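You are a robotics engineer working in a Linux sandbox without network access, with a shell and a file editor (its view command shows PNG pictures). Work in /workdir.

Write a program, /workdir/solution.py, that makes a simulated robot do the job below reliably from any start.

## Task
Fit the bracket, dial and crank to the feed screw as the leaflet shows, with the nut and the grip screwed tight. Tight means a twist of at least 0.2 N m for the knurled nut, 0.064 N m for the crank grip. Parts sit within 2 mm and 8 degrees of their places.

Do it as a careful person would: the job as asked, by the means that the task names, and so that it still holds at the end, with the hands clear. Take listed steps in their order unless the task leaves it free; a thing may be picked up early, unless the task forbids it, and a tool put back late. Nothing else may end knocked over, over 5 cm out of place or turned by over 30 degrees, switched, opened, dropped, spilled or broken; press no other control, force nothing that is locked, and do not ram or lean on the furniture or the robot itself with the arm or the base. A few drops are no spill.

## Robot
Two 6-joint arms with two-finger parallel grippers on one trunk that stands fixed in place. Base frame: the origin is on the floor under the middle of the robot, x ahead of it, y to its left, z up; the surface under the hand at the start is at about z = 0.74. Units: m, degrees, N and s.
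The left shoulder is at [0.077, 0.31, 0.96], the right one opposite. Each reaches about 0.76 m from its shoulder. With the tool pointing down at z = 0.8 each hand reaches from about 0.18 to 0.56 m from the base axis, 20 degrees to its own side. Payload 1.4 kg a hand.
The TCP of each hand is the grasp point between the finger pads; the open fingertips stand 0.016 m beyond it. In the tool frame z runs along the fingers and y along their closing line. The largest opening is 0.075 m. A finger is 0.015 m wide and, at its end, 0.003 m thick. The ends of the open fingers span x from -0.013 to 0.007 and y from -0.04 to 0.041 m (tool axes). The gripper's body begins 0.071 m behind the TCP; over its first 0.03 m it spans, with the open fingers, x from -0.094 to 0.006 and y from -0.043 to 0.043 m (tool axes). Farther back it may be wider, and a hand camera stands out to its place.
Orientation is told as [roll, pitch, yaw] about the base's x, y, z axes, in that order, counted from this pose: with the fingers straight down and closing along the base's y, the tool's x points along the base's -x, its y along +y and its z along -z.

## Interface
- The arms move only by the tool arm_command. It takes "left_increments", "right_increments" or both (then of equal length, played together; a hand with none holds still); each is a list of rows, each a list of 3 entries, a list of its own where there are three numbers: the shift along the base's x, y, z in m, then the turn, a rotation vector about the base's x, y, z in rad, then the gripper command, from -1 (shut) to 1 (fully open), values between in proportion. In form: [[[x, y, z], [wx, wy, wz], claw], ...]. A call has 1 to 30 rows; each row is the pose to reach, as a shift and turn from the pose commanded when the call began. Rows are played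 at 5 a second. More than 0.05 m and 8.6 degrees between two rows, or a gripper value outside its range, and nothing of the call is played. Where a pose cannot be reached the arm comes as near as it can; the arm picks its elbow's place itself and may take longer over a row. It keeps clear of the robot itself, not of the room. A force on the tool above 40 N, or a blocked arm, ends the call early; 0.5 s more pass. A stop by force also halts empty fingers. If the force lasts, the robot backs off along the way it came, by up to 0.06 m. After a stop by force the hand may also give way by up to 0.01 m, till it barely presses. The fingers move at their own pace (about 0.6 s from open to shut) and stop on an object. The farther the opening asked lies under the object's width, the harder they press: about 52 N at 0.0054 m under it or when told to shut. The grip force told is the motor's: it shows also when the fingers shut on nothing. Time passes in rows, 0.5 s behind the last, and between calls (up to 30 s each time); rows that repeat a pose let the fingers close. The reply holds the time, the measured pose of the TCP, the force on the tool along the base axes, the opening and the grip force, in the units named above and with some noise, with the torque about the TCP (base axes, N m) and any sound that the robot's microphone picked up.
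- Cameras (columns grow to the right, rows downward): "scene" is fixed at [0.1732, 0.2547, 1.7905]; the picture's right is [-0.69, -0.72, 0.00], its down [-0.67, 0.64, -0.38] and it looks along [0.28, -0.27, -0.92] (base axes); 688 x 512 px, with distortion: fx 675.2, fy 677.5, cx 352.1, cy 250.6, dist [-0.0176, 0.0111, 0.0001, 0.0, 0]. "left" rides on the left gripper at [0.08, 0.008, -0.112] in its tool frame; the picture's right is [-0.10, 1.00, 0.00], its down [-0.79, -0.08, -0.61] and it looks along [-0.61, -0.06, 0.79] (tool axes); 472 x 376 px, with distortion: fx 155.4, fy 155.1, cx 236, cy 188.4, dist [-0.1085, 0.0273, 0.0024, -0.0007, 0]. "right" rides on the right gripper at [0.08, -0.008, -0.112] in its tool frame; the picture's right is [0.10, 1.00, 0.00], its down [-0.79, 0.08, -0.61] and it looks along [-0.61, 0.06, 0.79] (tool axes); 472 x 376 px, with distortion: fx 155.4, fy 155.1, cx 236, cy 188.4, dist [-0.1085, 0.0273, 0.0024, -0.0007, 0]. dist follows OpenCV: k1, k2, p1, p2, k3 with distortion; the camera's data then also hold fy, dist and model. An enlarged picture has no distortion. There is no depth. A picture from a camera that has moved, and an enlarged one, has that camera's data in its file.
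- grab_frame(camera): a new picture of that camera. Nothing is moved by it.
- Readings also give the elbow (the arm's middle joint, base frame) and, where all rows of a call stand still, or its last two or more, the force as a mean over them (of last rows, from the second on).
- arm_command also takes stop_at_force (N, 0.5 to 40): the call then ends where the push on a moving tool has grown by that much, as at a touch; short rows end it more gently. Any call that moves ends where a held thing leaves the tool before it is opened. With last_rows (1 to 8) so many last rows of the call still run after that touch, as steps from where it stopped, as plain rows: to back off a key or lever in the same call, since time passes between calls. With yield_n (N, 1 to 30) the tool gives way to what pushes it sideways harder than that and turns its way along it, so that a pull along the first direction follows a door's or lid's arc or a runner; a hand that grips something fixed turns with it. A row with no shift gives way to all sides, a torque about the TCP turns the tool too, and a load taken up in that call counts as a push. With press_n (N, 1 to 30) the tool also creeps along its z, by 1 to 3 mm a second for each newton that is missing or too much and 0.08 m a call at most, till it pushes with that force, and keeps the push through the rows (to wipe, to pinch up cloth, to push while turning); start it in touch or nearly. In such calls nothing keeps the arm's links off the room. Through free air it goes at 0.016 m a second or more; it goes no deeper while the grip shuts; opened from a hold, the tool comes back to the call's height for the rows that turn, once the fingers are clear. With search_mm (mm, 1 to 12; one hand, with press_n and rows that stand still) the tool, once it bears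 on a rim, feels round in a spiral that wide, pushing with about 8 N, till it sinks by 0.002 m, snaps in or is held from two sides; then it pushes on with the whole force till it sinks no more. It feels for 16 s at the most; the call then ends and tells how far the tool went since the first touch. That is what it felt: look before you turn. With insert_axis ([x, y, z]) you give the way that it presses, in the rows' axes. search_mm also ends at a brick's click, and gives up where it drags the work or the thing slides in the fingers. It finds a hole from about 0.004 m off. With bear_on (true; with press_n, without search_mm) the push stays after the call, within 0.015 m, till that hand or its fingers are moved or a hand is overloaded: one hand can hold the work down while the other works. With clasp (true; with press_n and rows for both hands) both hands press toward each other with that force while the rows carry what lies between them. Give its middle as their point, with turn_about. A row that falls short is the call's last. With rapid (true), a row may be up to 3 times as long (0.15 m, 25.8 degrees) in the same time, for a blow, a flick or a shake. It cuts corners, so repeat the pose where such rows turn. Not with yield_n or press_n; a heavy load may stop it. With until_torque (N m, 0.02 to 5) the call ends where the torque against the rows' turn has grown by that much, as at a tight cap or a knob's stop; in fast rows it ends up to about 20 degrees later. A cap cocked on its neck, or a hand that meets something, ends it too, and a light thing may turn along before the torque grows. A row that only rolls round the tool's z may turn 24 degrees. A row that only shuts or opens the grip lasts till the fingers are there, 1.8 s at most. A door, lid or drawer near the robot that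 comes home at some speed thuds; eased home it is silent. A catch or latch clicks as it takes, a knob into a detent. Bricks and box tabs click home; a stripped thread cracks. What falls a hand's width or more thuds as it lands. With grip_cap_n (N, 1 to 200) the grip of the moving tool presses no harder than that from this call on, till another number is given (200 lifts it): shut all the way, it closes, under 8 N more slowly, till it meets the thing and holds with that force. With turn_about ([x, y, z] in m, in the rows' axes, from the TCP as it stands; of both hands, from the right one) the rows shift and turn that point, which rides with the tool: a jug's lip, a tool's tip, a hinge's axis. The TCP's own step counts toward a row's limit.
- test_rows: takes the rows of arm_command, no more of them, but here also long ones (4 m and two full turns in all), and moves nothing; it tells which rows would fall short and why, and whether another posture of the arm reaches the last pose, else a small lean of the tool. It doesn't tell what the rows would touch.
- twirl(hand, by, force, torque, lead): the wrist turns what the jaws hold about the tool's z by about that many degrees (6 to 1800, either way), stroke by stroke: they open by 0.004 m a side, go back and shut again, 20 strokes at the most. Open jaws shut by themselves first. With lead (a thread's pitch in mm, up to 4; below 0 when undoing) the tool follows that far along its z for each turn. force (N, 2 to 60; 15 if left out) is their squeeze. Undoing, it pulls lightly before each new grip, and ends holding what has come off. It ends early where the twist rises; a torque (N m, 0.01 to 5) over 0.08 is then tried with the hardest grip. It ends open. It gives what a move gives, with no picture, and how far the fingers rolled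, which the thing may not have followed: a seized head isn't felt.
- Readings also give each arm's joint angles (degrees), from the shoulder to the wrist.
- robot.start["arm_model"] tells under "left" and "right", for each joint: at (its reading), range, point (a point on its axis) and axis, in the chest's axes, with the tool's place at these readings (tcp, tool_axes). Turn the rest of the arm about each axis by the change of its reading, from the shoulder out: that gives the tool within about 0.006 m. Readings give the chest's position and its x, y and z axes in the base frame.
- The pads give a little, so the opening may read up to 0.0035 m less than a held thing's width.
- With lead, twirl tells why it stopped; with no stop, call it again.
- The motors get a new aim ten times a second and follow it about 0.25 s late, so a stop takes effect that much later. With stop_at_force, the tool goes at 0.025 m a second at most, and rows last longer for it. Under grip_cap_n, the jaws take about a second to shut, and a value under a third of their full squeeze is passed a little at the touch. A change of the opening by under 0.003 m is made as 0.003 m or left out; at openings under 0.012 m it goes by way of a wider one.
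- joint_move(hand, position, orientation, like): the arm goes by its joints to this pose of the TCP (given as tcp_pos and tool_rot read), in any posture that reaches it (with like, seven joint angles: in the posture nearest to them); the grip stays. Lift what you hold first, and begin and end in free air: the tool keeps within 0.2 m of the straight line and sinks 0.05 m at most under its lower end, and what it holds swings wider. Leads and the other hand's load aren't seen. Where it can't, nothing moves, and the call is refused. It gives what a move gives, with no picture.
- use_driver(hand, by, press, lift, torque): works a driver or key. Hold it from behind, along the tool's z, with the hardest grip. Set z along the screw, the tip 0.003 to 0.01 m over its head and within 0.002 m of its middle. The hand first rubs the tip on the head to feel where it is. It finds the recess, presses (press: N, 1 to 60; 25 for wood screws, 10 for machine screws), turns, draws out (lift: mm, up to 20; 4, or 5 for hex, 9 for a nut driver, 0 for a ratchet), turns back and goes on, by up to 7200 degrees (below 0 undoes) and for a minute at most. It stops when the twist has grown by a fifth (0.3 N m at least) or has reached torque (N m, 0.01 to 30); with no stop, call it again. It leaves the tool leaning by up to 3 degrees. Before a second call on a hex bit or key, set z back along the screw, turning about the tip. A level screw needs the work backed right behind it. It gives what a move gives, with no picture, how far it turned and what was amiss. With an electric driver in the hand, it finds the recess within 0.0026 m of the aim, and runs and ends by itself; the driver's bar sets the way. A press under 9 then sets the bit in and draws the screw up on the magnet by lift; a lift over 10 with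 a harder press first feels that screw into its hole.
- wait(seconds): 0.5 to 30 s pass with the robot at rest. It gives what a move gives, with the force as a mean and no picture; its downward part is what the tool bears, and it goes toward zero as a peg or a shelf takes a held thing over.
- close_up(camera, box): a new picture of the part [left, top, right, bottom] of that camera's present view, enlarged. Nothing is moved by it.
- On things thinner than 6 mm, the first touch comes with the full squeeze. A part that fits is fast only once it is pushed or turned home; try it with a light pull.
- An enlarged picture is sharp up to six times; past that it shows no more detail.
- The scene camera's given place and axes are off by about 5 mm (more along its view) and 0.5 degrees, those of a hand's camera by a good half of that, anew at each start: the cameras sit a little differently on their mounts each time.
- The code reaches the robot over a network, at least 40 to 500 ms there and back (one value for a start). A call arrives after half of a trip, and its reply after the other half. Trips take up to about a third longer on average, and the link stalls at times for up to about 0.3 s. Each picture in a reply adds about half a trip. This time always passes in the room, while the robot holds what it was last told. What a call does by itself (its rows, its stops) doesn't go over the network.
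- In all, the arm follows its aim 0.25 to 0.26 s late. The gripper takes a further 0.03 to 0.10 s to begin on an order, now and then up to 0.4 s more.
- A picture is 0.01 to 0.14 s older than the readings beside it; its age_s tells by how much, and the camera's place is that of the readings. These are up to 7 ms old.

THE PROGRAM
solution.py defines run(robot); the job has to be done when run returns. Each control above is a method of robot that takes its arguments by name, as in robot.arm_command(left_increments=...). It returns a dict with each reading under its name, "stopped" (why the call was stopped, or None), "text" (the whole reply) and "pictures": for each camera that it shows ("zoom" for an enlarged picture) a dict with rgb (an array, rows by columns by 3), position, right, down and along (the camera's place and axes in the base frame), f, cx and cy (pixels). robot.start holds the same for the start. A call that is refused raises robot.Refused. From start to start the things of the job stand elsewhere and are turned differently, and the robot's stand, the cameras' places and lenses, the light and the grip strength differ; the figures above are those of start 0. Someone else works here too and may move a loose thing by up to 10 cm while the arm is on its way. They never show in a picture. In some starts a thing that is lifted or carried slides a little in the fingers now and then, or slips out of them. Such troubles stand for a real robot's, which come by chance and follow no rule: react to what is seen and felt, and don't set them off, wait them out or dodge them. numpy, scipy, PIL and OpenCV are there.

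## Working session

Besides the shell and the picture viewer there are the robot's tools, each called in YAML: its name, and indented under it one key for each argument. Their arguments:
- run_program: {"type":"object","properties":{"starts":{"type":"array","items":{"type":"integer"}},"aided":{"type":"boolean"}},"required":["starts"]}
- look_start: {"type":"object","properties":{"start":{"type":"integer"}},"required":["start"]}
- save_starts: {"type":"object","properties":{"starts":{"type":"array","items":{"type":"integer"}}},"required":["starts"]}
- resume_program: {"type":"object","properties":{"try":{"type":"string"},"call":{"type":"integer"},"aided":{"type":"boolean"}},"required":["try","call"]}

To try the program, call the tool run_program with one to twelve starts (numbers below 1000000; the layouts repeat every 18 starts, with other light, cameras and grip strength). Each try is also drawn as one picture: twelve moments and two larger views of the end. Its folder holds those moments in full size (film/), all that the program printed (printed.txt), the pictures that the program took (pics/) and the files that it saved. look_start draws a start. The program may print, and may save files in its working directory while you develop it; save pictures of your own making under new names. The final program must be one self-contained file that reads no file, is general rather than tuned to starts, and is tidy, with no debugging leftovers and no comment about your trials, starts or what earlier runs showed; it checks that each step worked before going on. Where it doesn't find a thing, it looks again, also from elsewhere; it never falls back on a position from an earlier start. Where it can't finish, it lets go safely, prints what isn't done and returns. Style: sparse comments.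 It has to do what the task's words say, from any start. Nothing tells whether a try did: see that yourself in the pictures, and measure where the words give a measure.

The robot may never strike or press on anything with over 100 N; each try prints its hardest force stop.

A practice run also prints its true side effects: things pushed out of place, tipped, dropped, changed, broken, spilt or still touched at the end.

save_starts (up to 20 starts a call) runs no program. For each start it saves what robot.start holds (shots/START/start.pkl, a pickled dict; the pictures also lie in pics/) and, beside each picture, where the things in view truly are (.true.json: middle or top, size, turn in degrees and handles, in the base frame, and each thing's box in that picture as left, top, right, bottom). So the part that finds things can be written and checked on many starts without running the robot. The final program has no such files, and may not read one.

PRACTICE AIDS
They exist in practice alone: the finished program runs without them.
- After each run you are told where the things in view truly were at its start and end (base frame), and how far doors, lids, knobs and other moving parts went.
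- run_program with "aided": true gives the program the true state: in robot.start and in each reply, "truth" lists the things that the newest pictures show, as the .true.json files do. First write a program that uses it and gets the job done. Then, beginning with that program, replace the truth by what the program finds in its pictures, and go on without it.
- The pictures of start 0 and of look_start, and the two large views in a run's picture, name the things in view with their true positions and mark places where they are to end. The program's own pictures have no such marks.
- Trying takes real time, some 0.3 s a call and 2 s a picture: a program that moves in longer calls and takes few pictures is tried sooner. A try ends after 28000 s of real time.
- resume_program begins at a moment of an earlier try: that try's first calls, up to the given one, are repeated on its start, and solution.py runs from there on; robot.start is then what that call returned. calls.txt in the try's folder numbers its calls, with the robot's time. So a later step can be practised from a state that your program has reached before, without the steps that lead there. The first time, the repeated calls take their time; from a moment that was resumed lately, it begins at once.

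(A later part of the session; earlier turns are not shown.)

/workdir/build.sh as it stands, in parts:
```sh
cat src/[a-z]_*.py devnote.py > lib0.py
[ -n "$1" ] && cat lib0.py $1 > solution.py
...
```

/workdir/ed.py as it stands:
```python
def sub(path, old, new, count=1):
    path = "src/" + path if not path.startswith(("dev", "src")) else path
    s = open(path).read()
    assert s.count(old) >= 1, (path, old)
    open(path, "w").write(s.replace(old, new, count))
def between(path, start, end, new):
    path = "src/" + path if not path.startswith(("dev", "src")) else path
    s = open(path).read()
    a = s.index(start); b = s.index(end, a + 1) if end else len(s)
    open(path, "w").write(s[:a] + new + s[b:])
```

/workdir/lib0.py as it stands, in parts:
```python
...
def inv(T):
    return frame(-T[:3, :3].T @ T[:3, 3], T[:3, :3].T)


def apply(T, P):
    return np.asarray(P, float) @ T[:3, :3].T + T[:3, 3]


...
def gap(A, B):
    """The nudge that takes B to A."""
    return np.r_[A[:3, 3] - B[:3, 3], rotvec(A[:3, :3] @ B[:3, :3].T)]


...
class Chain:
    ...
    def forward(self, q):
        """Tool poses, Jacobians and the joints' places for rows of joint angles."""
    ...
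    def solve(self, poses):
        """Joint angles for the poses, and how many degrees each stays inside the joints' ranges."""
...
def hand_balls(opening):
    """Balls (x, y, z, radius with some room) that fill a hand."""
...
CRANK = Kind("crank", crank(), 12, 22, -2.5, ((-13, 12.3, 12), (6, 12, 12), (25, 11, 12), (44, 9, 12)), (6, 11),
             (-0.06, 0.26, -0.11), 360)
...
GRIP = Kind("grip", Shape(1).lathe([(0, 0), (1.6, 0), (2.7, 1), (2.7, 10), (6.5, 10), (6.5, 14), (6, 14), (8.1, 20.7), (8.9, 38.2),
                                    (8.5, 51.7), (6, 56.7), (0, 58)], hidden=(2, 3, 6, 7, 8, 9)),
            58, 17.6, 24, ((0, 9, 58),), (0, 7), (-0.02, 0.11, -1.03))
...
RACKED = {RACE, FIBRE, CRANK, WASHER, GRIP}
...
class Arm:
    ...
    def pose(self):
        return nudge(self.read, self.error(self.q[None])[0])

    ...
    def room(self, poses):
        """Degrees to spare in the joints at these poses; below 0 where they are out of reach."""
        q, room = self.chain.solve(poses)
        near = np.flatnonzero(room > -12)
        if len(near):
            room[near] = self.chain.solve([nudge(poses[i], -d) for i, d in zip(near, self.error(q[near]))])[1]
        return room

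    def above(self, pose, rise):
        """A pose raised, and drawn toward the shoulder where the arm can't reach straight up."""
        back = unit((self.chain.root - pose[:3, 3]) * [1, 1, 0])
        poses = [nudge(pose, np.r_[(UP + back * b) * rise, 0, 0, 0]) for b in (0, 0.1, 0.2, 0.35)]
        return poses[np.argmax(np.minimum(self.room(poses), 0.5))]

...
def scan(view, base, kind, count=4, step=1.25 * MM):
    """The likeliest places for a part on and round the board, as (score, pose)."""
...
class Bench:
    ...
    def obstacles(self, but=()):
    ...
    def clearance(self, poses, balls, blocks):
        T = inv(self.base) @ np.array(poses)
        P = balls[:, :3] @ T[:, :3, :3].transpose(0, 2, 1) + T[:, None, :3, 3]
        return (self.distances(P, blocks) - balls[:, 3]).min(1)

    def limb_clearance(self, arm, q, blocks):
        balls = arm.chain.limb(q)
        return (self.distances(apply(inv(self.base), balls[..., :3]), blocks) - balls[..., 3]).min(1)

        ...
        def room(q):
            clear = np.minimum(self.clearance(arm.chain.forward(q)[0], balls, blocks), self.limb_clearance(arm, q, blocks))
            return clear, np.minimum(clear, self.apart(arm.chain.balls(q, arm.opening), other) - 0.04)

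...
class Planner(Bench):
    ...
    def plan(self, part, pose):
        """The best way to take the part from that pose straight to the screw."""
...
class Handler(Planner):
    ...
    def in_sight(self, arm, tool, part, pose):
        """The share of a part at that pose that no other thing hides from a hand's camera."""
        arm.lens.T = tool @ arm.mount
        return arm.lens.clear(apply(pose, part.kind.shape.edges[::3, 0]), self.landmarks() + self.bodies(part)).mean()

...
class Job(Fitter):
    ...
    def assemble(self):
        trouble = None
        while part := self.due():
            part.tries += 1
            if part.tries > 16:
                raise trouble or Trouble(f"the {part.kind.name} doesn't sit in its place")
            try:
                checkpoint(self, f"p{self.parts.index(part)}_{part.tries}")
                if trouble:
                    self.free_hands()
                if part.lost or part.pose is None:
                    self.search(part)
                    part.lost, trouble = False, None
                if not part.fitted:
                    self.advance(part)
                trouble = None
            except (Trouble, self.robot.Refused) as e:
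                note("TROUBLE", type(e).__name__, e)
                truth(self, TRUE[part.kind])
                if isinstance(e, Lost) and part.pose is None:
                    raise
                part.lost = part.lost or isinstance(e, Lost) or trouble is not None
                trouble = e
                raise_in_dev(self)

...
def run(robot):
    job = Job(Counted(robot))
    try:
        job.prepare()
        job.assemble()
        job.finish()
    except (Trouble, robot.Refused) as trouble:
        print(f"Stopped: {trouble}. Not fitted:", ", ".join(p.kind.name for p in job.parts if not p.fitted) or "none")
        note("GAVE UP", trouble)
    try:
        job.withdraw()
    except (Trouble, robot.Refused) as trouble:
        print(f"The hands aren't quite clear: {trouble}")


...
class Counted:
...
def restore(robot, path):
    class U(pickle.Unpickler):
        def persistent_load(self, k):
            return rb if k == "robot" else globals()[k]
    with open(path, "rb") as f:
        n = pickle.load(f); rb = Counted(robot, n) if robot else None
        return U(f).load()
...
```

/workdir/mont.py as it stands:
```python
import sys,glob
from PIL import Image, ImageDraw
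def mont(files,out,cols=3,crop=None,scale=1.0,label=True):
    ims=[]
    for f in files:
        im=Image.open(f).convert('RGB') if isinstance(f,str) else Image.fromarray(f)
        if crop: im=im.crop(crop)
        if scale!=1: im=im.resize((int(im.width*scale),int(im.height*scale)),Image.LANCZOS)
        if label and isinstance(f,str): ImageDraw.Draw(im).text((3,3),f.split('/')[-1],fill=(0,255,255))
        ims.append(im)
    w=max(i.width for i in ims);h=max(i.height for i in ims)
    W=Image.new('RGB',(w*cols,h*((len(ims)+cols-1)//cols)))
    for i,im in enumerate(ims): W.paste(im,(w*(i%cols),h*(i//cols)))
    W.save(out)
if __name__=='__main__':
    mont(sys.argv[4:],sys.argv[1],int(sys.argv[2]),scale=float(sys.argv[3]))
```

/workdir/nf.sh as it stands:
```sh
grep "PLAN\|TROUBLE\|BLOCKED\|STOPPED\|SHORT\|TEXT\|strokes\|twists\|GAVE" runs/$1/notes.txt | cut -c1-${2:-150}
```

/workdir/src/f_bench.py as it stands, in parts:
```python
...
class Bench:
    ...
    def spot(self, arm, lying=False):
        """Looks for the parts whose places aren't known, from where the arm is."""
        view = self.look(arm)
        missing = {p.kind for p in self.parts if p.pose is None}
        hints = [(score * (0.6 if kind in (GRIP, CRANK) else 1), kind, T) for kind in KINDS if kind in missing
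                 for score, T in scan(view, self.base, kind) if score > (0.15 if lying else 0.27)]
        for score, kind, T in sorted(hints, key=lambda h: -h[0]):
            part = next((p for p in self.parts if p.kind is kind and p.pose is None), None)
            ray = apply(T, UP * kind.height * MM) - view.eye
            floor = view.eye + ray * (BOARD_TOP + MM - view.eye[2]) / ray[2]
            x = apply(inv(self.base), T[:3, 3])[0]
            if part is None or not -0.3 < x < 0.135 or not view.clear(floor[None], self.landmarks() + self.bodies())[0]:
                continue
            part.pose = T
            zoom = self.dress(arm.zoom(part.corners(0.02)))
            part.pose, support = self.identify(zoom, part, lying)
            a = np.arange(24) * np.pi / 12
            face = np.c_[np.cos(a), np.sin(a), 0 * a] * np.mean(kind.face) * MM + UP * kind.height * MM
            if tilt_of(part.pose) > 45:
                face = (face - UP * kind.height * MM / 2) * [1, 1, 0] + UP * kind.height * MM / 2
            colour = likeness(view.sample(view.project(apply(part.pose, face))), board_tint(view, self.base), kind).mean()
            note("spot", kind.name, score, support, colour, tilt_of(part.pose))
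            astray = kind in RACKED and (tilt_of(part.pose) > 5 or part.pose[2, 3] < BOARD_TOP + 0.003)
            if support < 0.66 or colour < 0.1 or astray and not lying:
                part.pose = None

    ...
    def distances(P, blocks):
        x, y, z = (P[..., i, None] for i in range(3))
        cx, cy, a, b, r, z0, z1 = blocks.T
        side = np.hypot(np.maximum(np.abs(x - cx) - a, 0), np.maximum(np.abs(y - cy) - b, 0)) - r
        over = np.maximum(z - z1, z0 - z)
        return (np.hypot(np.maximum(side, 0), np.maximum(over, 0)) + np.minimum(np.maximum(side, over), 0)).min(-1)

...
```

```bash
cd /workdir && python - <<'E'
from ed import *
sub('src/f_bench.py','''        hints = [(score * (0.6 if kind in (GRIP, CRANK) else 1), kind, T) for kind in KINDS if kind in missing
                 for score, T in scan(view, self.base, kind) if score > (0.15 if lying else 0.27)]
''','''        hints = []
        for kind in (k for k in KINDS if k in missing):
            racked = kind in RACKED and not lying
            for score, T in scan(view, self.base, kind, 8 if racked else 4):
                aside = self.distances(apply(inv(self.base), T[:3, 3]), self.HOLDERS)
                if score > 0.15 and aside < 0.012 if racked else score > (0.15 if lying else 0.25):
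                    hints.append((score * (0.6 if kind in (GRIP, CRANK) else 1), kind, T))
''')
sub('src/f_bench.py','if support < 0.66 or colour < 0.1 or astray','if support < 0.66 or colour < (0.1 if support < 0.8 else 0.03) or astray')
E
cat > clean.py <<'E'
import ast,glob,re,sys
src=''.join(open(f).read() for f in sorted(glob.glob('src/[a-z]_*.py')))
drop=set()
for n in ast.walk(ast.parse(src)):
    if isinstance(n,ast.Expr) and isinstance(n.value,ast.Call) and getattr(n.value.func,'id','') in('note','truth','checkpoint','raise_in_dev'):
        drop|=set(range(n.lineno,n.end_lineno+1))
out=''.join(l for i,l in enumerate(src.splitlines(True),1) if i not in drop).replace('Counted(robot)','robot')
ast.parse(out);open(sys.argv[1],'w').write(out)
t=ast.parse(out)
for f in ast.walk(t):
    if isinstance(f,ast.FunctionDef):
        st={n.id for n in ast.walk(f) if isinstance(n,ast.Name) and isinstance(n.ctx,ast.Store)}|{a.arg for a in f.args.args}
        ld={n.id for n in ast.walk(f) if isinstance(n,ast.Name) and isinstance(n.ctx,ast.Load)}
        un=st-ld-{'_','self'}
        if un: print('unused',f.name,un)
names=[n.name for n in ast.walk(t) if isinstance(n,(ast.FunctionDef,ast.ClassDef))]+[x.id for n in t.body if isinstance(n,ast.Assign) for x in ast.walk(n.targets[0]) if isinstance(x,ast.Name)]+[a.asname or a.name for n in t.body if isinstance(n,(ast.Import,ast.ImportFrom)) for a in n.names]
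print('once',[n for n in names if len(re.findall(r'\b'+n+r'\b',out))<2])
print(len(out.splitlines()),'lines; long:',sum(len(l)>130 for l in out.splitlines()))
E
python clean.py final.py; sh build.sh e0.py; cp -r src src_v5
```

```text
unused lower {'free'}
once []
2239 lines; long: 5
```

run_program:
  starts: [100,109,111,125]
  aided: true

```text
start 100: the program ran to its end; ended at 1727 s after 1036 calls; force stops 0; side effects: none; picture: runs/053_start100/film.png
truly, at the start (base frame, m): thrust race middle [0.465, 0.025, 0.766], turned -90.0 degrees; thrust race middle [0.465, 0.085, 0.766], turned -90.0 degrees; screw bracket middle [0.395, -0.065, 0.761], turned 95.0 degrees; dial hub middle [0.599, 0.207, 0.768], turned -16.0 degrees; graduated dial middle [0.503, 0.201, 0.764], turned 172.0 degrees; fibre washer middle [0.465, -0.195, 0.764], turned -90.0 degrees; crank arm middle [0.58, -0.249, 0.768], turned -90.0 degrees; black washer middle [0.465, -0.26, 0.764], turned -90.0 degrees; knurled nut middle [0.528, -0.477, 0.747], turned 59.0 degrees; crank grip middle [0.58, -0.355, 0.788], turned -90.0 degrees
truly, at the end (base frame, m): thrust race middle [0.58, -0.085, 0.876], turned -102.0 degrees; screw bracket middle [0.58, -0.085, 0.866], turned 89.0 degrees; dial hub middle [0.58, -0.085, 0.894], turned -47.0 degrees; graduated dial middle [0.58, -0.085, 0.894], turned 161.0 degrees; fibre washer middle [0.58, -0.085, 0.905], turned -70.0 degrees; crank arm middle [0.597, -0.326, 0.771], turned -133.0 degrees; black washer middle [0.58, -0.085, 0.92], turned -76.0 degrees; knurled nut middle [0.58, -0.085, 0.929], turned 17.0 degrees; crank grip middle [0.577, -0.339, 0.805], turned -70.0 degrees
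Stopped: the grip wasn't found. Not fitted: grip

start 109: the program ran to its end; ended at 16 s after 12 calls; force stops 0; side effects: none; picture: runs/053_start109/film.png
truly, at the start (base frame, m): thrust race middle [0.365, 0.225, 0.766], turned -90.0 degrees; thrust race middle [0.365, 0.285, 0.766], turned -90.0 degrees; screw bracket middle [0.513, 0.219, 0.765], turned 124.0 degrees; dial hub middle [0.477, 0.41, 0.768], turned 99.0 degrees; graduated dial middle [0.399, 0.424, 0.764], turned -19.0 degrees; fibre washer middle [0.365, 0.005, 0.764], turned -90.0 degrees; crank arm middle [0.48, -0.048, 0.768], turned -90.0 degrees; black washer middle [0.365, -0.06, 0.764], turned -90.0 degrees; knurled nut middle [0.269, -0.056, 0.747], turned 57.0 degrees; crank grip middle [0.48, -0.155, 0.788], turned -90.0 degrees; feed screw middle [0.48, 0.115, 0.845], turned -90.0 degrees; feed screw board middle [0.445, 0.115, 0.758], turned -90.0 degrees
truly, at the end (base frame, m): thrust race middle [0.365, 0.225, 0.766], turned -90.0 degrees; thrust race middle [0.365, 0.285, 0.766], turned -90.0 degrees; screw bracket middle [0.513, 0.219, 0.765], turned 124.0 degrees; dial hub middle [0.477, 0.41, 0.768], turned 99.0 degrees; graduated dial middle [0.399, 0.424, 0.764], turned -19.0 degrees; fibre washer middle [0.365, 0.005, 0.764], turned -90.0 degrees; crank arm middle [0.48, -0.048, 0.768], turned -90.0 degrees; black washer middle [0.365, -0.06, 0.764], turned -90.0 degrees; knurled nut middle [0.269, -0.056, 0.747], turned 57.0 degrees; crank grip middle [0.48, -0.155, 0.788], turned -90.0 degrees; feed screw middle [0.48, 0.115, 0.845], turned -90.0 degrees; feed screw board middle [0.445, 0.115, 0.758], turned -90.0 degrees
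Stopped: the board with the feed screw wasn't found. Not fitted: thrust race, bracket, thrust race, hub, dial, fibre washer, crank, black washer, nut, grip

start 111: the program ran to its end; ended at 1595 s after 972 calls; force stops 0; side effects: none; picture: runs/053_start111/film.png
truly, at the start (base frame, m): thrust race middle [0.415, 0.025, 0.766], turned -90.0 degrees; thrust race middle [0.415, 0.085, 0.766], turned -90.0 degrees; screw bracket middle [0.596, 0.159, 0.765], turned 15.0 degrees; dial hub middle [0.435, 0.239, 0.768], turned -86.0 degrees; graduated dial middle [0.569, 0.253, 0.764], turned 137.0 degrees; fibre washer middle [0.415, -0.195, 0.764], turned -90.0 degrees; crank arm middle [0.53, -0.249, 0.768], turned -90.0 degrees; black washer middle [0.415, -0.26, 0.764], turned -90.0 degrees; knurled nut middle [0.627, -0.343, 0.763], turned -45.0 degrees; crank grip middle [0.53, -0.355, 0.788], turned -90.0 degrees
truly, at the end (base frame, m): thrust race middle [0.529, -0.085, 0.851], turned -100.0 degrees; thrust race middle [0.529, -0.085, 0.876], turned -113.0 degrees; screw bracket middle [0.53, -0.085, 0.866], turned -92.0 degrees; dial hub middle [0.53, -0.085, 0.894], turned -114.0 degrees; graduated dial middle [0.53, -0.084, 0.893], turned 118.0 degrees; fibre washer middle [0.53, -0.084, 0.904], turned -79.0 degrees; crank arm middle [0.53, -0.098, 0.913], turned -91.0 degrees; black washer middle [0.53, -0.085, 0.921], turned -71.0 degrees; knurled nut middle [0.53, -0.085, 0.93], turned -82.0 degrees; crank grip middle [0.53, -0.129, 0.938], turned -3.0 degrees

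start 125: the program ran to its end; ended at 1667 s after 898 calls; force stops 0; side effects: none; picture: runs/053_start125/film.png
truly, at the start (base frame, m): thrust race middle [0.365, 0.125, 0.766], turned -90.0 degrees; thrust race middle [0.365, 0.185, 0.766], turned -90.0 degrees; screw bracket middle [0.289, 0.012, 0.761], turned -178.0 degrees; dial hub middle [0.412, 0.357, 0.768], turned -13.0 degrees; graduated dial middle [0.501, 0.294, 0.764], turned -61.0 degrees; fibre washer middle [0.365, -0.095, 0.764], turned -90.0 degrees; crank arm middle [0.48, -0.149, 0.768], turned -90.0 degrees; black washer middle [0.365, -0.16, 0.764], turned -90.0 degrees; knurled nut middle [0.574, -0.165, 0.763], turned 148.0 degrees; crank grip middle [0.48, -0.255, 0.788], turned -90.0 degrees; feed screw middle [0.48, 0.015, 0.845], turned -90.0 degrees; feed screw board middle [0.445, 0.015, 0.758], turned -90.0 degrees
truly, at the end (base frame, m): thrust race middle [0.48, 0.014, 0.851], turned -100.0 degrees; thrust race middle [0.48, 0.014, 0.876], turned -111.0 degrees; screw bracket middle [0.48, 0.014, 0.866], turned 89.0 degrees; dial hub middle [0.48, 0.015, 0.894], turned -64.0 degrees; graduated dial middle [0.48, 0.015, 0.893], turned -102.0 degrees; fibre washer middle [0.48, 0.015, 0.904], turned -82.0 degrees; crank arm middle [0.48, 0.001, 0.913], turned -91.0 degrees; black washer middle [0.48, 0.015, 0.921], turned -75.0 degrees; knurled nut middle [0.48, 0.015, 0.93], turned 89.0 degrees; crank grip middle [0.479, -0.029, 0.938], turned -26.0 degrees
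```

```bash
cd /workdir; cat runs/053_start109/notes.txt | cut -c1-120; for s in 100 111 125; do echo == $s; sh nf.sh 053_start$s 120 | grep -v "PLAN.*left 1[01]\|PLAN.*right 1[01]"; done; P=runs/053_start109/pics; ls $P | grep png | tr '\n' ' '; python mont.py m.png 3 0.9 $(ls $P/*_left.png | tail -3) $(ls $P/*_right.png | tail -3)
```

```text
0s SHORT 2 right row 6 (row 6: joint 4 at its end (1 is at the shoulder); short by 0.006 m and 0.0 degrees)
1s board [864.0 96.0] (0.348 0.301)
1s SHORT 6 right row 1 (row 1: joint 4 at its end (1 is at the shoulder); short by 0.006 m and 0.0 degrees)
1s board [992.0 248.0] (0.465 0.309)
1s SHORT 9 left  row 9 (row 9: joint 4 at its end (1 is at the shoulder); short by 0.009 m and 1.0 degrees)
1s SHORT 10 right row 1 (row 1: joint 4 at its end (1 is at the shoulder); short by 0.007 m and 0.0 degrees)
2s board [824.0 320.0] (0.416 0.334)
2s GAVE UP the board with the feed screw wasn't found
== 100
8s PLAN bracket  right 6.974 pitch 40.0 62.3
14s PLAN hub  left 6.773 pitch 52.0 -10.0
16s BLOCKED True 0.127 0.642
17s BLOCKED False 0.127 0.453
17s BLOCKED False 0.127 0.431
18s PLAN dial  right 9.477 pitch 52.0 40.0
23s PLAN crank  right 5.474 pitch 45.0 90.9
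23s TROUBLE Trouble the right arm has no clear way
23s PLAN crank  right 5.474 pitch 45.0 90.9
23s TROUBLE Trouble the right arm has no clear way
27s PLAN crank  right 4.408 pitch 40.0 90.3
30s PLAN crank  right 9.991 pitch 72.0 31.0
43s TROUBLE Lost the grip didn't stay where it was set down
45s PLAN nut ferry right 8.756 pitch 132.0 40.0
48s strokes right 55.0 75.0 -30.0
53s twists (0.372 0.403 0.423 0.530)
62s TROUBLE Lost the grip wasn't found
62s GAVE UP the grip wasn't found
== 111
13s PLAN thrust race  left 6.478 pitch 45.0 -29.0
18s PLAN dial  left 9.392 pitch 52.0 -20.0
23s PLAN crank  right 8.682 pitch 45.0 91.5
28s PLAN nut  right 9.872 pitch 45.0 -0.000
30s strokes right 45.0 85.0 -40.0
34s twists (0.149 0.179 0.288 0.429)
37s strokes right 45.0 85.0 -50.0
40s twists (0.237 0.208 0.216 0.170)
== 125
15s PLAN dial  left 9.913 pitch 45.0 0.000
19s PLAN crank  right 9.631 pitch 45.0 89.5
25s PLAN nut  right 9.869 pitch 45.0 10.0
27s strokes left 45.0 35.0 -100.0
31s twists (0.262 0.296 0.468 0.481)
34s strokes right 45.0 105.0 -35.0
37s twists (0.309 0.307 0.339 0.280)
000_left.png 000_right.png 000_scene.png 003_left.png 005_right.png 008_left.png 010_right.png 013_left.png 015_right.png 
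```

View /workdir/m.png

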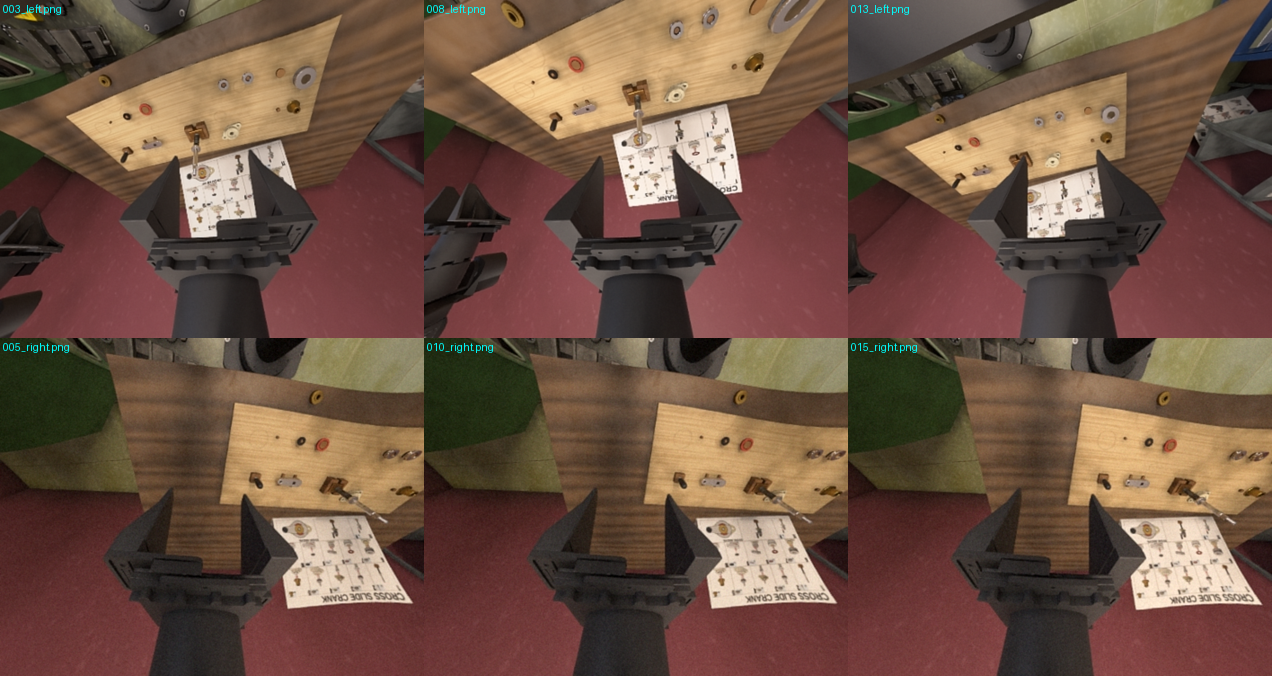

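```bash
cd /workdir && N=runs/053_start100/notes.txt; awk '/PLAN crank/{f=1} f&&/PLAN black/{exit} f' $N | grep -v "sight\|look\|glide\|boss" | cut -c1-140 | awk '/measure grip|spot grip/{n++; if(n>6) next} 1' | head -75
```

```text
23s PLAN crank  right 5.474 pitch 45.0 90.9
23s travel left [290.0 430.0 1030.0] [120.0 119.7 140.7]
23s travel right [585.3 -259.4 852.0] [22.7 -13.9 -13.9]
23s TROUBLE Trouble the right arm has no clear way
23s    TRUE crank arm [-0.0 -164.0 13.0] foot/top [7.0 19.0] tilt 0 yaw -90.0
23s CHECKPOINT p6_2 call 427 t 606.1
23s PLAN crank  right 5.474 pitch 45.0 90.9
23s travel right [585.3 -259.4 852.0] [23.1 -13.9 -13.9]
23s TROUBLE Trouble the right arm has no clear way
23s    TRUE crank arm [-0.0 -164.0 13.0] foot/top [7.0 19.0] tilt 0 yaw -90.0
23s CHECKPOINT p6_3 call 428 t 607.5
23s travel right [545.4 -232.4 925.0] [27.9 27.9 94.0]
25s travel right [563.6 -242.5 905.0] [89.6 71.8 71.8]
26s travel right [474.0 -283.4 945.0] [82.6 82.6 131.8]
27s measure crank 0 (0.773 0.862 0.889) [-0.4 -150.3 7.0] 0.007 -89.7 #151
27s spot crank 0.222 0.889 0.663 0.007
27s PLAN crank  right 4.408 pitch 40.0 90.3
27s travel right [577.2 -259.7 835.4] [127.7 22.8 22.8]
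27s measure crank 0 (0.513 0.641 0.789) [-0.6 -152.3 7.0] 0.006 -88.9 #153
27s moved [-0.1 -2.0 0.0 0.0 0.0 0.8]
27s width 21.8 21.3
27s held 0.878 [2.2 1.5 1.6 -0.1 -0.0 0.0] at [-2.0 -151.4 39.5] 0.206 #154
27s grasp miss [-2.0 0.1 -1.2 -0.5 0.1 -0.5]
28s travel right [558.3 -96.0 967.2] [21.4 17.5 17.5]
28s watch 90 1.572 0.979 0.272
28s travel left [598.3 88.9 955.3] [145.2 69.4 69.4]
28s held 0.920 [-0.9 -0.5 -0.3 -0.0 0.1 0.0] at [-1.2 2.2 200.2] 0.196 #157 #158
28s    TRUE crank arm [-13.0 -4.0 206.0] foot/top [200.0 213.0] tilt 1 yaw -150.0
28s held 0.855 [-1.2 2.4 0.3 0.0 -0.1 0.0] at [-1.7 1.7 187.9] 0.749 #159 #160
28s    TRUE crank arm [-14.0 -5.0 194.0] foot/top [188.0 201.0] tilt 1 yaw -150.0
28s held 0.841 [0.2 -0.1 0.0 0.0 -0.0 0.0] at [-0.8 -0.1 187.4] 0.693 #161 #162
28s    TRUE crank arm [-13.0 -7.0 193.0] foot/top [187.0 200.0] tilt 1 yaw -150.0
29s held 0.858 [0.0 -0.1 -0.4 0.0 -0.1 -0.0] at [-0.5 -0.6 169.9] 0.645 #163 #164
29s    TRUE crank arm [-12.0 -7.0 176.0] foot/top [170.0 183.0] tilt 1 yaw -150.0
29s held 0.891 [0.5 -0.5 0.3 0.1 -0.1 -0.0] at [-0.3 -0.5 165.0] 0.419 #165 #166
29s    TRUE crank arm [-12.0 -7.0 171.0] foot/top [165.0 177.0] tilt 1 yaw -150.0
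30s inspect crank 0.807 [-0.0 -0.6 11.2 2.7 3.0 -149.6] #167 #168
30s    TRUE crank arm [-12.0 -7.0 169.0] foot/top [160.0 177.0] tilt 4 yaw -150.0
30s CHECKPOINT p6_4 call 475 t 677.9
30s PLAN crank  right 9.991 pitch 72.0 31.0
30s travel left [290.0 430.0 1030.0] [75.1 75.1 140.7]
30s travel right [555.0 -99.3 961.0] [31.5 22.3 22.3]
30s held 0.736 [-0.2 0.1 -0.1 0.1 -0.1 -0.0] at [0.0 -0.4 163.4] 3.159 #170
30s width 21.3 21.6
30s grasp miss [-0.4 -0.6 -0.5 -0.6 -0.0 -0.2]
30s watch 54 1.453 0.861 0.272
30s travel left [484.5 59.4 955.3] [140.2 113.4 113.4]
30s held 0.787 [-0.6 -0.3 0.4 0.2 0.0 0.0] at [-0.3 0.2 161.9] 1.112 #173 #174
30s    TRUE crank arm [-1.0 -13.0 168.0] foot/top [161.0 174.0] tilt 2 yaw -91.0
31s held 0.724 [0.1 0.3 -0.5 0.6 0.0 0.0] at [0.0 0.2 161.2] 0.903 #175 #176
31s    TRUE crank arm [-1.0 -13.0 167.0] foot/top [160.0 174.0] tilt 2 yaw -90.0
31s held 0.799 [-0.7 0.4 0.3 -0.1 0.0 0.0] at [-0.8 0.1 154.3] 0.753 #177 #178
31s    TRUE crank arm [-1.0 -13.0 160.0] foot/top [153.0 167.0] tilt 2 yaw -90.0
32s   first, seated, cocked 0.595 0.506 0.823
32s inspect crank 0.743 [-0.2 0.0 0.8 2.8 3.6 -89.8] #179 #180
32s    TRUE crank arm [-1.0 -13.0 158.0] foot/top [149.0 167.0] tilt 4 yaw -90.0
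32s CHECKPOINT p9_1 call 503 t 723.3
32s PLAN grip  right 11.8 pitch 45.0 -10.000
32s travel right [581.3 -350.2 834.9] [23.6 7.6 7.6]
32s measure grip 0 (0.789 0.672) [1.9 -270.8 3.5] 1.008 0.000 #182
32s moved [3.0 -2.4 -2.0 0.3 1.0 0.0]
33s held 0.944 [-2.5 1.2 0.5 -0.1 -0.2 -0.0] at [-0.1 -269.6 4.0] 0.712 #183
33s held 0.938 [0.2 0.4 1.8 -0.0 0.0 0.0] at [0.3 -269.2 5.8] 0.763 #184
33s width 16.5 23.5
33s held 0.861 [-0.9 -0.9 -0.1 0.0 0.0 0.0] at [0.3 -267.8 37.9] 0.631 #185
33s grasp miss [-0.6 0.2 -2.0 -0.6 0.1 -0.4]
33s travel right [581.9 -127.9 976.6] [33.1 17.0 17.0]
33s watch 0 1.675 0.980 0.303
34s   first, seated, cocked 0.621 0.675 0.823
34s inspect crank 0.743 [-0.5 1.2 0.9 2.7 3.7 -90.2] #187 #188
34s    TRUE crank arm [-1.0 -13.0 158.0] foot/top [149.0 167.0] tilt 4 yaw -90.0
34s held 0.717 [0.4 0.3 0.2 0.1 -0.1 -0.0] at [-1.8 -44.1 179.9] 0.895 #189 #190
34s    TRUE crank grip [-2.0 -45.0 208.0] foot/top [179.0 238.0] tilt 1 yaw -20.0
34s    YAWS acket 90.0 k arm -90.0 d nut 59.0 screw -90.0
34s inspect crank 0.812 [-0.7 1.2 0.8 2.8 3.6 -89.9] #191 #192
```

```bash
cd /workdir && N=runs/053_start100/notes.txt; awk '/CHECKPOINT p9_1/{f=1} f&&/PLAN black/{exit} f' $N | grep -v "sight\|look\|glide\|boss\|YAWS\|first, seat\|inspect crank\|TRUE crank arm" | cut -c1-130 | sed -n '14,75p'
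```

```text
34s    TRUE crank grip [-2.0 -45.0 208.0] foot/top [179.0 238.0] tilt 1 yaw -20.0
34s held 0.690 [-0.0 0.7 -0.4 0.2 -0.1 -0.0] at [-0.9 -43.6 169.8] 0.727 #193 #194
34s    TRUE crank grip [-1.0 -44.0 199.0] foot/top [170.0 228.0] tilt 1 yaw -20.0
35s held 0.810 [0.3 -1.0 -0.1 0.0 0.0 -0.0] at [-1.2 -44.2 158.2] 0.801 #197 #198
35s    TRUE crank grip [-2.0 -45.0 187.0] foot/top [158.0 216.0] tilt 1 yaw -20.0
36s held 0.675 [0.7 -1.5 3.1 0.0 0.0 0.0] at [2.3 -44.3 156.2] 2.450 #201 #202
36s    TRUE crank grip [1.0 -46.0 185.0] foot/top [155.0 215.0] tilt 5 yaw -19.0
36s PROBE [1.2 0.3 6.3] [3.8 -1.8 9.4]
37s held 0.719 [-1.0 -0.6 0.5 0.0 -0.0 0.0] at [1.9 -43.9 155.8] 2.842 #205 #206
37s    TRUE crank grip [1.0 -46.0 185.0] foot/top [155.0 215.0] tilt 5 yaw -19.0
37s PROBE [0.6 0.9 6.1] [0.6 -5.2 11.8]
37s travel right [585.8 -350.4 815.0] [29.9 8.8 8.8]
39s held 0.561 [20.0 -1.4 -3.4 -3.1 -16.8 -0.0] at [13.8 -268.6 20.5] 15.0 #208
39s set down [3.9 -0.2 8.5 -0.9 -1.7 -0.2]
39s travel right [577.3 -351.1 822.0] [3.0 3.0 8.8]
39s held 0.615 [0.2 -0.9 1.5 0.1 0.6 -0.0] at [-2.2 -268.9 20.6] 1.377 #210
39s set down [2.7 -0.6 9.2 -0.6 -1.0 -0.4]
39s travel right [576.7 -350.1 820.4] [3.4 3.4 8.8]
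39s held 0.587 [-0.3 0.2 0.1 0.0 0.1 -0.0] at [-1.9 -269.0 20.7] 0.798 #212
39s set down [2.8 -0.5 9.2 -0.5 -0.1 -0.3]
39s travel right [576.9 -350.2 820.3] [8.8 8.8 8.8]
41s held 0.570 [-0.2 0.1 0.2 -0.0 0.0 -0.0] at [-1.1 -269.2 22.0] 0.708 #214
41s set down [3.5 1.2 8.6 -0.7 -0.8 -0.3]
41s travel right [577.1 -350.3 820.1] [3.1 3.1 8.8]
43s held 0.566 [-0.1 0.0 -0.0 0.1 0.4 -0.0] at [-2.1 -268.2 20.7] 1.191 #216
43s set down [4.0 -2.4 9.0 -0.5 -0.8 -0.6]
43s measure grip 0 (0.185) [29.8 -266.5 0.0] 0.003 0.000 #217
43s    TRUE crank grip [-3.0 -264.0 51.0] foot/top [20.0 81.0] tilt 9 yaw -70.0
43s TROUBLE Lost the grip didn't stay where it was set down
43s    TRUE crank grip [-3.0 -264.0 51.0] foot/top [20.0 81.0] tilt 9 yaw -70.0
43s CHECKPOINT p7_1 call 605 t 863.9
```

```bash
cd /workdir && cat > t58.py <<'E'
exec(open('lib0.py').read())
job=restore(None,'runs/053_start100/state_p6_1.pkl')
p=job.crank;pl=job.plan(p,p.pose);arm=pl.arm;tool=p.pose@pl.grasp
blocks=np.r_[job.obstacles([]),job.SPINDLE]
for rise in (0,.035,.06,.08):
    T=arm.above(tool,rise);q,room=arm.chain.solve([T]);F=arm.chain.forward(q)[0]
    print(rise,T[:3,3].round(3),np.degrees(q).round(),room.round(1),arm.room([T]).round(1),(gap(F[0],T)[:3]*1e3).round(1),job.clearance([T],hand_balls(36),blocks).round(3),job.limb_clearance(arm,q,blocks).round(3),job.in_sight(arm,T,p,p.pose).round(2))
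    print([i for i,b in enumerate(blocks) if job.limb_clearance(arm,q,b[None])[0]<.01],len(blocks))
E
python t58.py; cat src/b_kin.py | sed -n '/def solve/,$p'
```

```text
0 [ 0.585 -0.259  0.772] [[ -5.  76.  34.  73.  45. -99.]] [3.8] [9.] [-0.  0. -0.] [0.001] [0.02] 0.43
[] 35
0.035 [ 0.585 -0.259  0.807] [[ -5.  75.  29.  80.  45. -99.]] [2.1] [7.3] [-0.  0. -0.] [0.021] [0.02] 0.38
[] 35
0.06 [ 0.585 -0.259  0.832] [[ -5.  77.  18.  88.  45. -99.]] [-0.2] [5.3] [ 0.6 -0.1 -0. ] [0.037] [0.02] 0.8
[] 35
0.08 [ 0.585 -0.259  0.852] [[ -5.  87.  17.  88.  45. -99.]] [-11.5] [3.1] [-23.5   2.1 -98.2] [0.051] [0.024] 1.0
[] 35
    def solve(self, poses):
        """Joint angles for the poses, and how many degrees each stays inside the joints' ranges."""
        poses = np.reshape(poses, (-1, 4, 4))
        postures, tree = self.table
        q = postures[tree.query(self.marks(poses))[1]]
        size, todo = np.zeros(len(q)), np.arange(len(q))
        for _ in range(16):
            T, J, _ = self.forward(q[todo])
            goal = poses[todo]
            miss = np.c_[goal[:, :3, 3] - T[:, :3, 3], rotvec(goal[:, :3, :3] @ T[:, :3, :3].transpose(0, 2, 1))]
            size[todo] = np.linalg.norm(miss * [1, 1, 1, 0.2, 0.2, 0.2], axis=1)
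            Jt = J.transpose(0, 2, 1)
            step = (Jt @ np.linalg.solve(J @ Jt + 1e-6 * np.eye(6), miss[..., None]))[..., 0]
            q[todo] += step / np.maximum(1, np.abs(step).max(1) / 0.4)[:, None]
            q[:, 2] = np.maximum(q[:, 2], np.radians(STRAIGHT_ELBOW + 3))
            todo = todo[size[todo] > 1e-6]
            if not len(todo):
                break
        room = np.minimum(q - self.low, self.high - q)
        room[:, 2] = np.minimum(room[:, 2], 4.5 * (1 - np.cos((q[:, 2] - np.radians(STRAIGHT_ELBOW)) / 2)))
        return np.clip(q, self.low, self.high), np.where(size < 1e-4, np.degrees(room.min(1)), -1 - size / 0.003)

    def limb(self, q):
        """Balls (x, y, z, radius) that fill the forearm and the wrist's motors, for rows of joint angles."""
        _, J, joints = self.forward(q)
        elbow, wrist, knuckle = joints[:, 2:3], joints[:, 3:4], joints[:, 4:5]
        out = J[:, None, 3:, 4] * np.sign(self.axes[4] @ (self.points[4] - self.points[5]))
        P = np.concatenate([knuckle + out * [[0.005], [0.035]], elbow + (wrist - elbow) * np.linspace(0, 1, 6)[:, None]], 1)
        return np.dstack([P, np.full(P.shape[:2], 0.045)])

    def balls(self, q, opening):
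        """The same for the whole of hand and forearm."""
        T, hand = self.forward(q)[0], hand_balls(opening)
        P = hand[:, :3] @ T[:, :3, :3].transpose(0, 2, 1) + T[:, None, :3, 3]
        return np.concatenate([np.dstack([P, np.tile(hand[:, 3], (len(q), 1))]), self.limb(q)], 1)
```

```bash
cd /workdir && N=runs/053_start100/notes.txt; awk '/PLAN hub/{f=1} f&&/PLAN dial/{exit} f' $N | grep "held\|BLOCK\|inspect\|glide" | cut -c1-112 | awk '/held/{h++} h>=5' | awk '/glide/{g++; if(g%3) next} 1' | head -42
```

```text
16s held 0.808 [0.2 0.8 -1.4 0.0 -0.0 0.0] at [-1.4 1.2 169.3] 0.050 #87 #88
16s   glide 0.186 [0.8 -0.1 -0.2 0.2 0.2 -0.1] [0.5 -0.1 -2.6] [1.9 -1.5 -0.2] 51
16s   glide 0.176 [-0.2 0.4 -0.5 0.3 0.3 -0.1] [-1.0 -0.3 -5.3] [3.1 -1.5 1.4] 53
16s   glide 0.162 [-0.2 -0.6 -0.8 0.3 0.4 -0.2] [-1.0 -1.0 -4.9] [4.1 -2.3 0.5] 56
16s   glide 0.153 [0.2 0.2 -1.4 0.4 0.6 -0.1] [-0.7 0.1 -8.0] [1.8 0.1 2.2] 58
16s held 0.859 [0.1 -0.8 2.0 0.0 0.0 0.0] at [-0.5 -0.3 129.6] 0.731 #89 #90
16s BLOCKED True 0.127 0.642
16s   glide 0.159 [-0.9 1.0 1.1 0.5 0.8 -0.1] [-2.8 1.1 -4.3] [5.0 -2.9 -0.8] 57
16s   glide 0.163 [0.3 0.3 0.6 0.6 0.8 -0.1] [-3.1 1.9 -3.0] [8.1 -6.4 -1.0] 58
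16s held 0.829 [-0.0 0.2 -2.0 -0.1 -0.1 -0.0] at [-0.4 0.3 137.9] 1.189 #91 #92
16s held 0.846 [-0.7 -0.7 -0.2 -0.2 -0.2 -0.0] at [-0.4 0.1 139.8] 1.681 #93 #94
16s   glide 0.165 [0.9 -0.2 -4.1 1.1 1.3 -0.1] [-3.4 1.4 -6.1] [2.0 -2.7 -1.1] 58
17s held 0.881 [0.4 -0.2 1.4 0.0 0.0 -0.0] at [-0.5 0.0 140.4] 1.566 #95 #96
17s BLOCKED False 0.127 0.453
17s   glide 0.169 [-0.5 0.1 2.5 1.0 1.2 -0.1] [-4.0 2.3 -4.0] [0.6 0.1 -4.4] 57
17s held 0.849 [0.3 -0.5 -1.0 0.1 0.1 -0.0] at [-0.5 0.3 150.6] 1.730 #97 #98
17s   glide 0.167 [0.9 -0.2 -1.8 1.1 1.2 0.0] [-3.1 2.2 -7.8] [5.6 -4.4 0.0] 59
17s   glide 0.160 [0.2 -0.7 -3.6 1.3 1.3 0.0] [-3.3 2.0 -12.6] [0.8 0.4 1.9] 60
17s held 0.878 [-0.2 0.4 2.9 0.0 0.0 -0.0] at [-0.4 0.1 136.8] 1.854 #100 #101
17s BLOCKED False 0.127 0.431
17s   glide 0.162 [0.7 0.3 0.8 1.5 1.4 0.3] [-2.9 3.8 -7.8] [2.5 -1.3 -0.1] 60
17s   glide 0.168 [0.3 -1.3 1.9 1.3 1.3 0.2] [-3.4 2.7 -4.0] [0.4 -1.3 -3.5] 58
17s   glide 0.169 [0.7 -0.4 0.5 1.3 1.2 0.3] [-2.8 3.1 -3.9] [1.1 -1.2 -3.5] 58
17s held 0.845 [-0.3 0.3 -2.3 -0.2 -0.2 -0.0] at [-0.4 0.3 145.2] 1.986 #102 #103
17s   glide 0.171 [1.2 -1.7 0.7 1.3 1.3 0.2] [-2.5 2.3 -5.9] [9.1 -6.7 1.1] 58
18s held 0.890 [-0.7 -0.0 1.6 0.2 0.2 0.0] at [-0.5 -0.4 152.4] 1.820 #104 #105
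18s   glide 0.172 [1.6 -0.8 -1.8 1.2 1.2 0.3] [-1.9 1.8 -10.8] [1.3 -1.1 1.6] 57
18s held 0.843 [-0.7 0.0 0.7 0.1 0.1 -0.0] at [-0.4 -0.3 148.8] 1.482 #106 #107
18s   glide 0.169 [1.4 -0.8 -3.0 1.0 0.9 0.2] [-1.3 1.6 -12.0] [-0.1 -1.1 1.7] 57
18s   glide 0.158 [0.7 -0.9 -0.4 0.8 0.6 0.2] [-0.8 0.9 -9.4] [-0.9 1.0 1.3] 58
18s held 0.837 [-0.3 -1.2 -0.0 0.0 -0.0 0.0] at [-0.4 -0.3 127.9] 0.867 #108 #109
18s inspect hub 0.884 [-0.1 -0.2 0.0 0.2 0.3 -30.1] #110 #111
```

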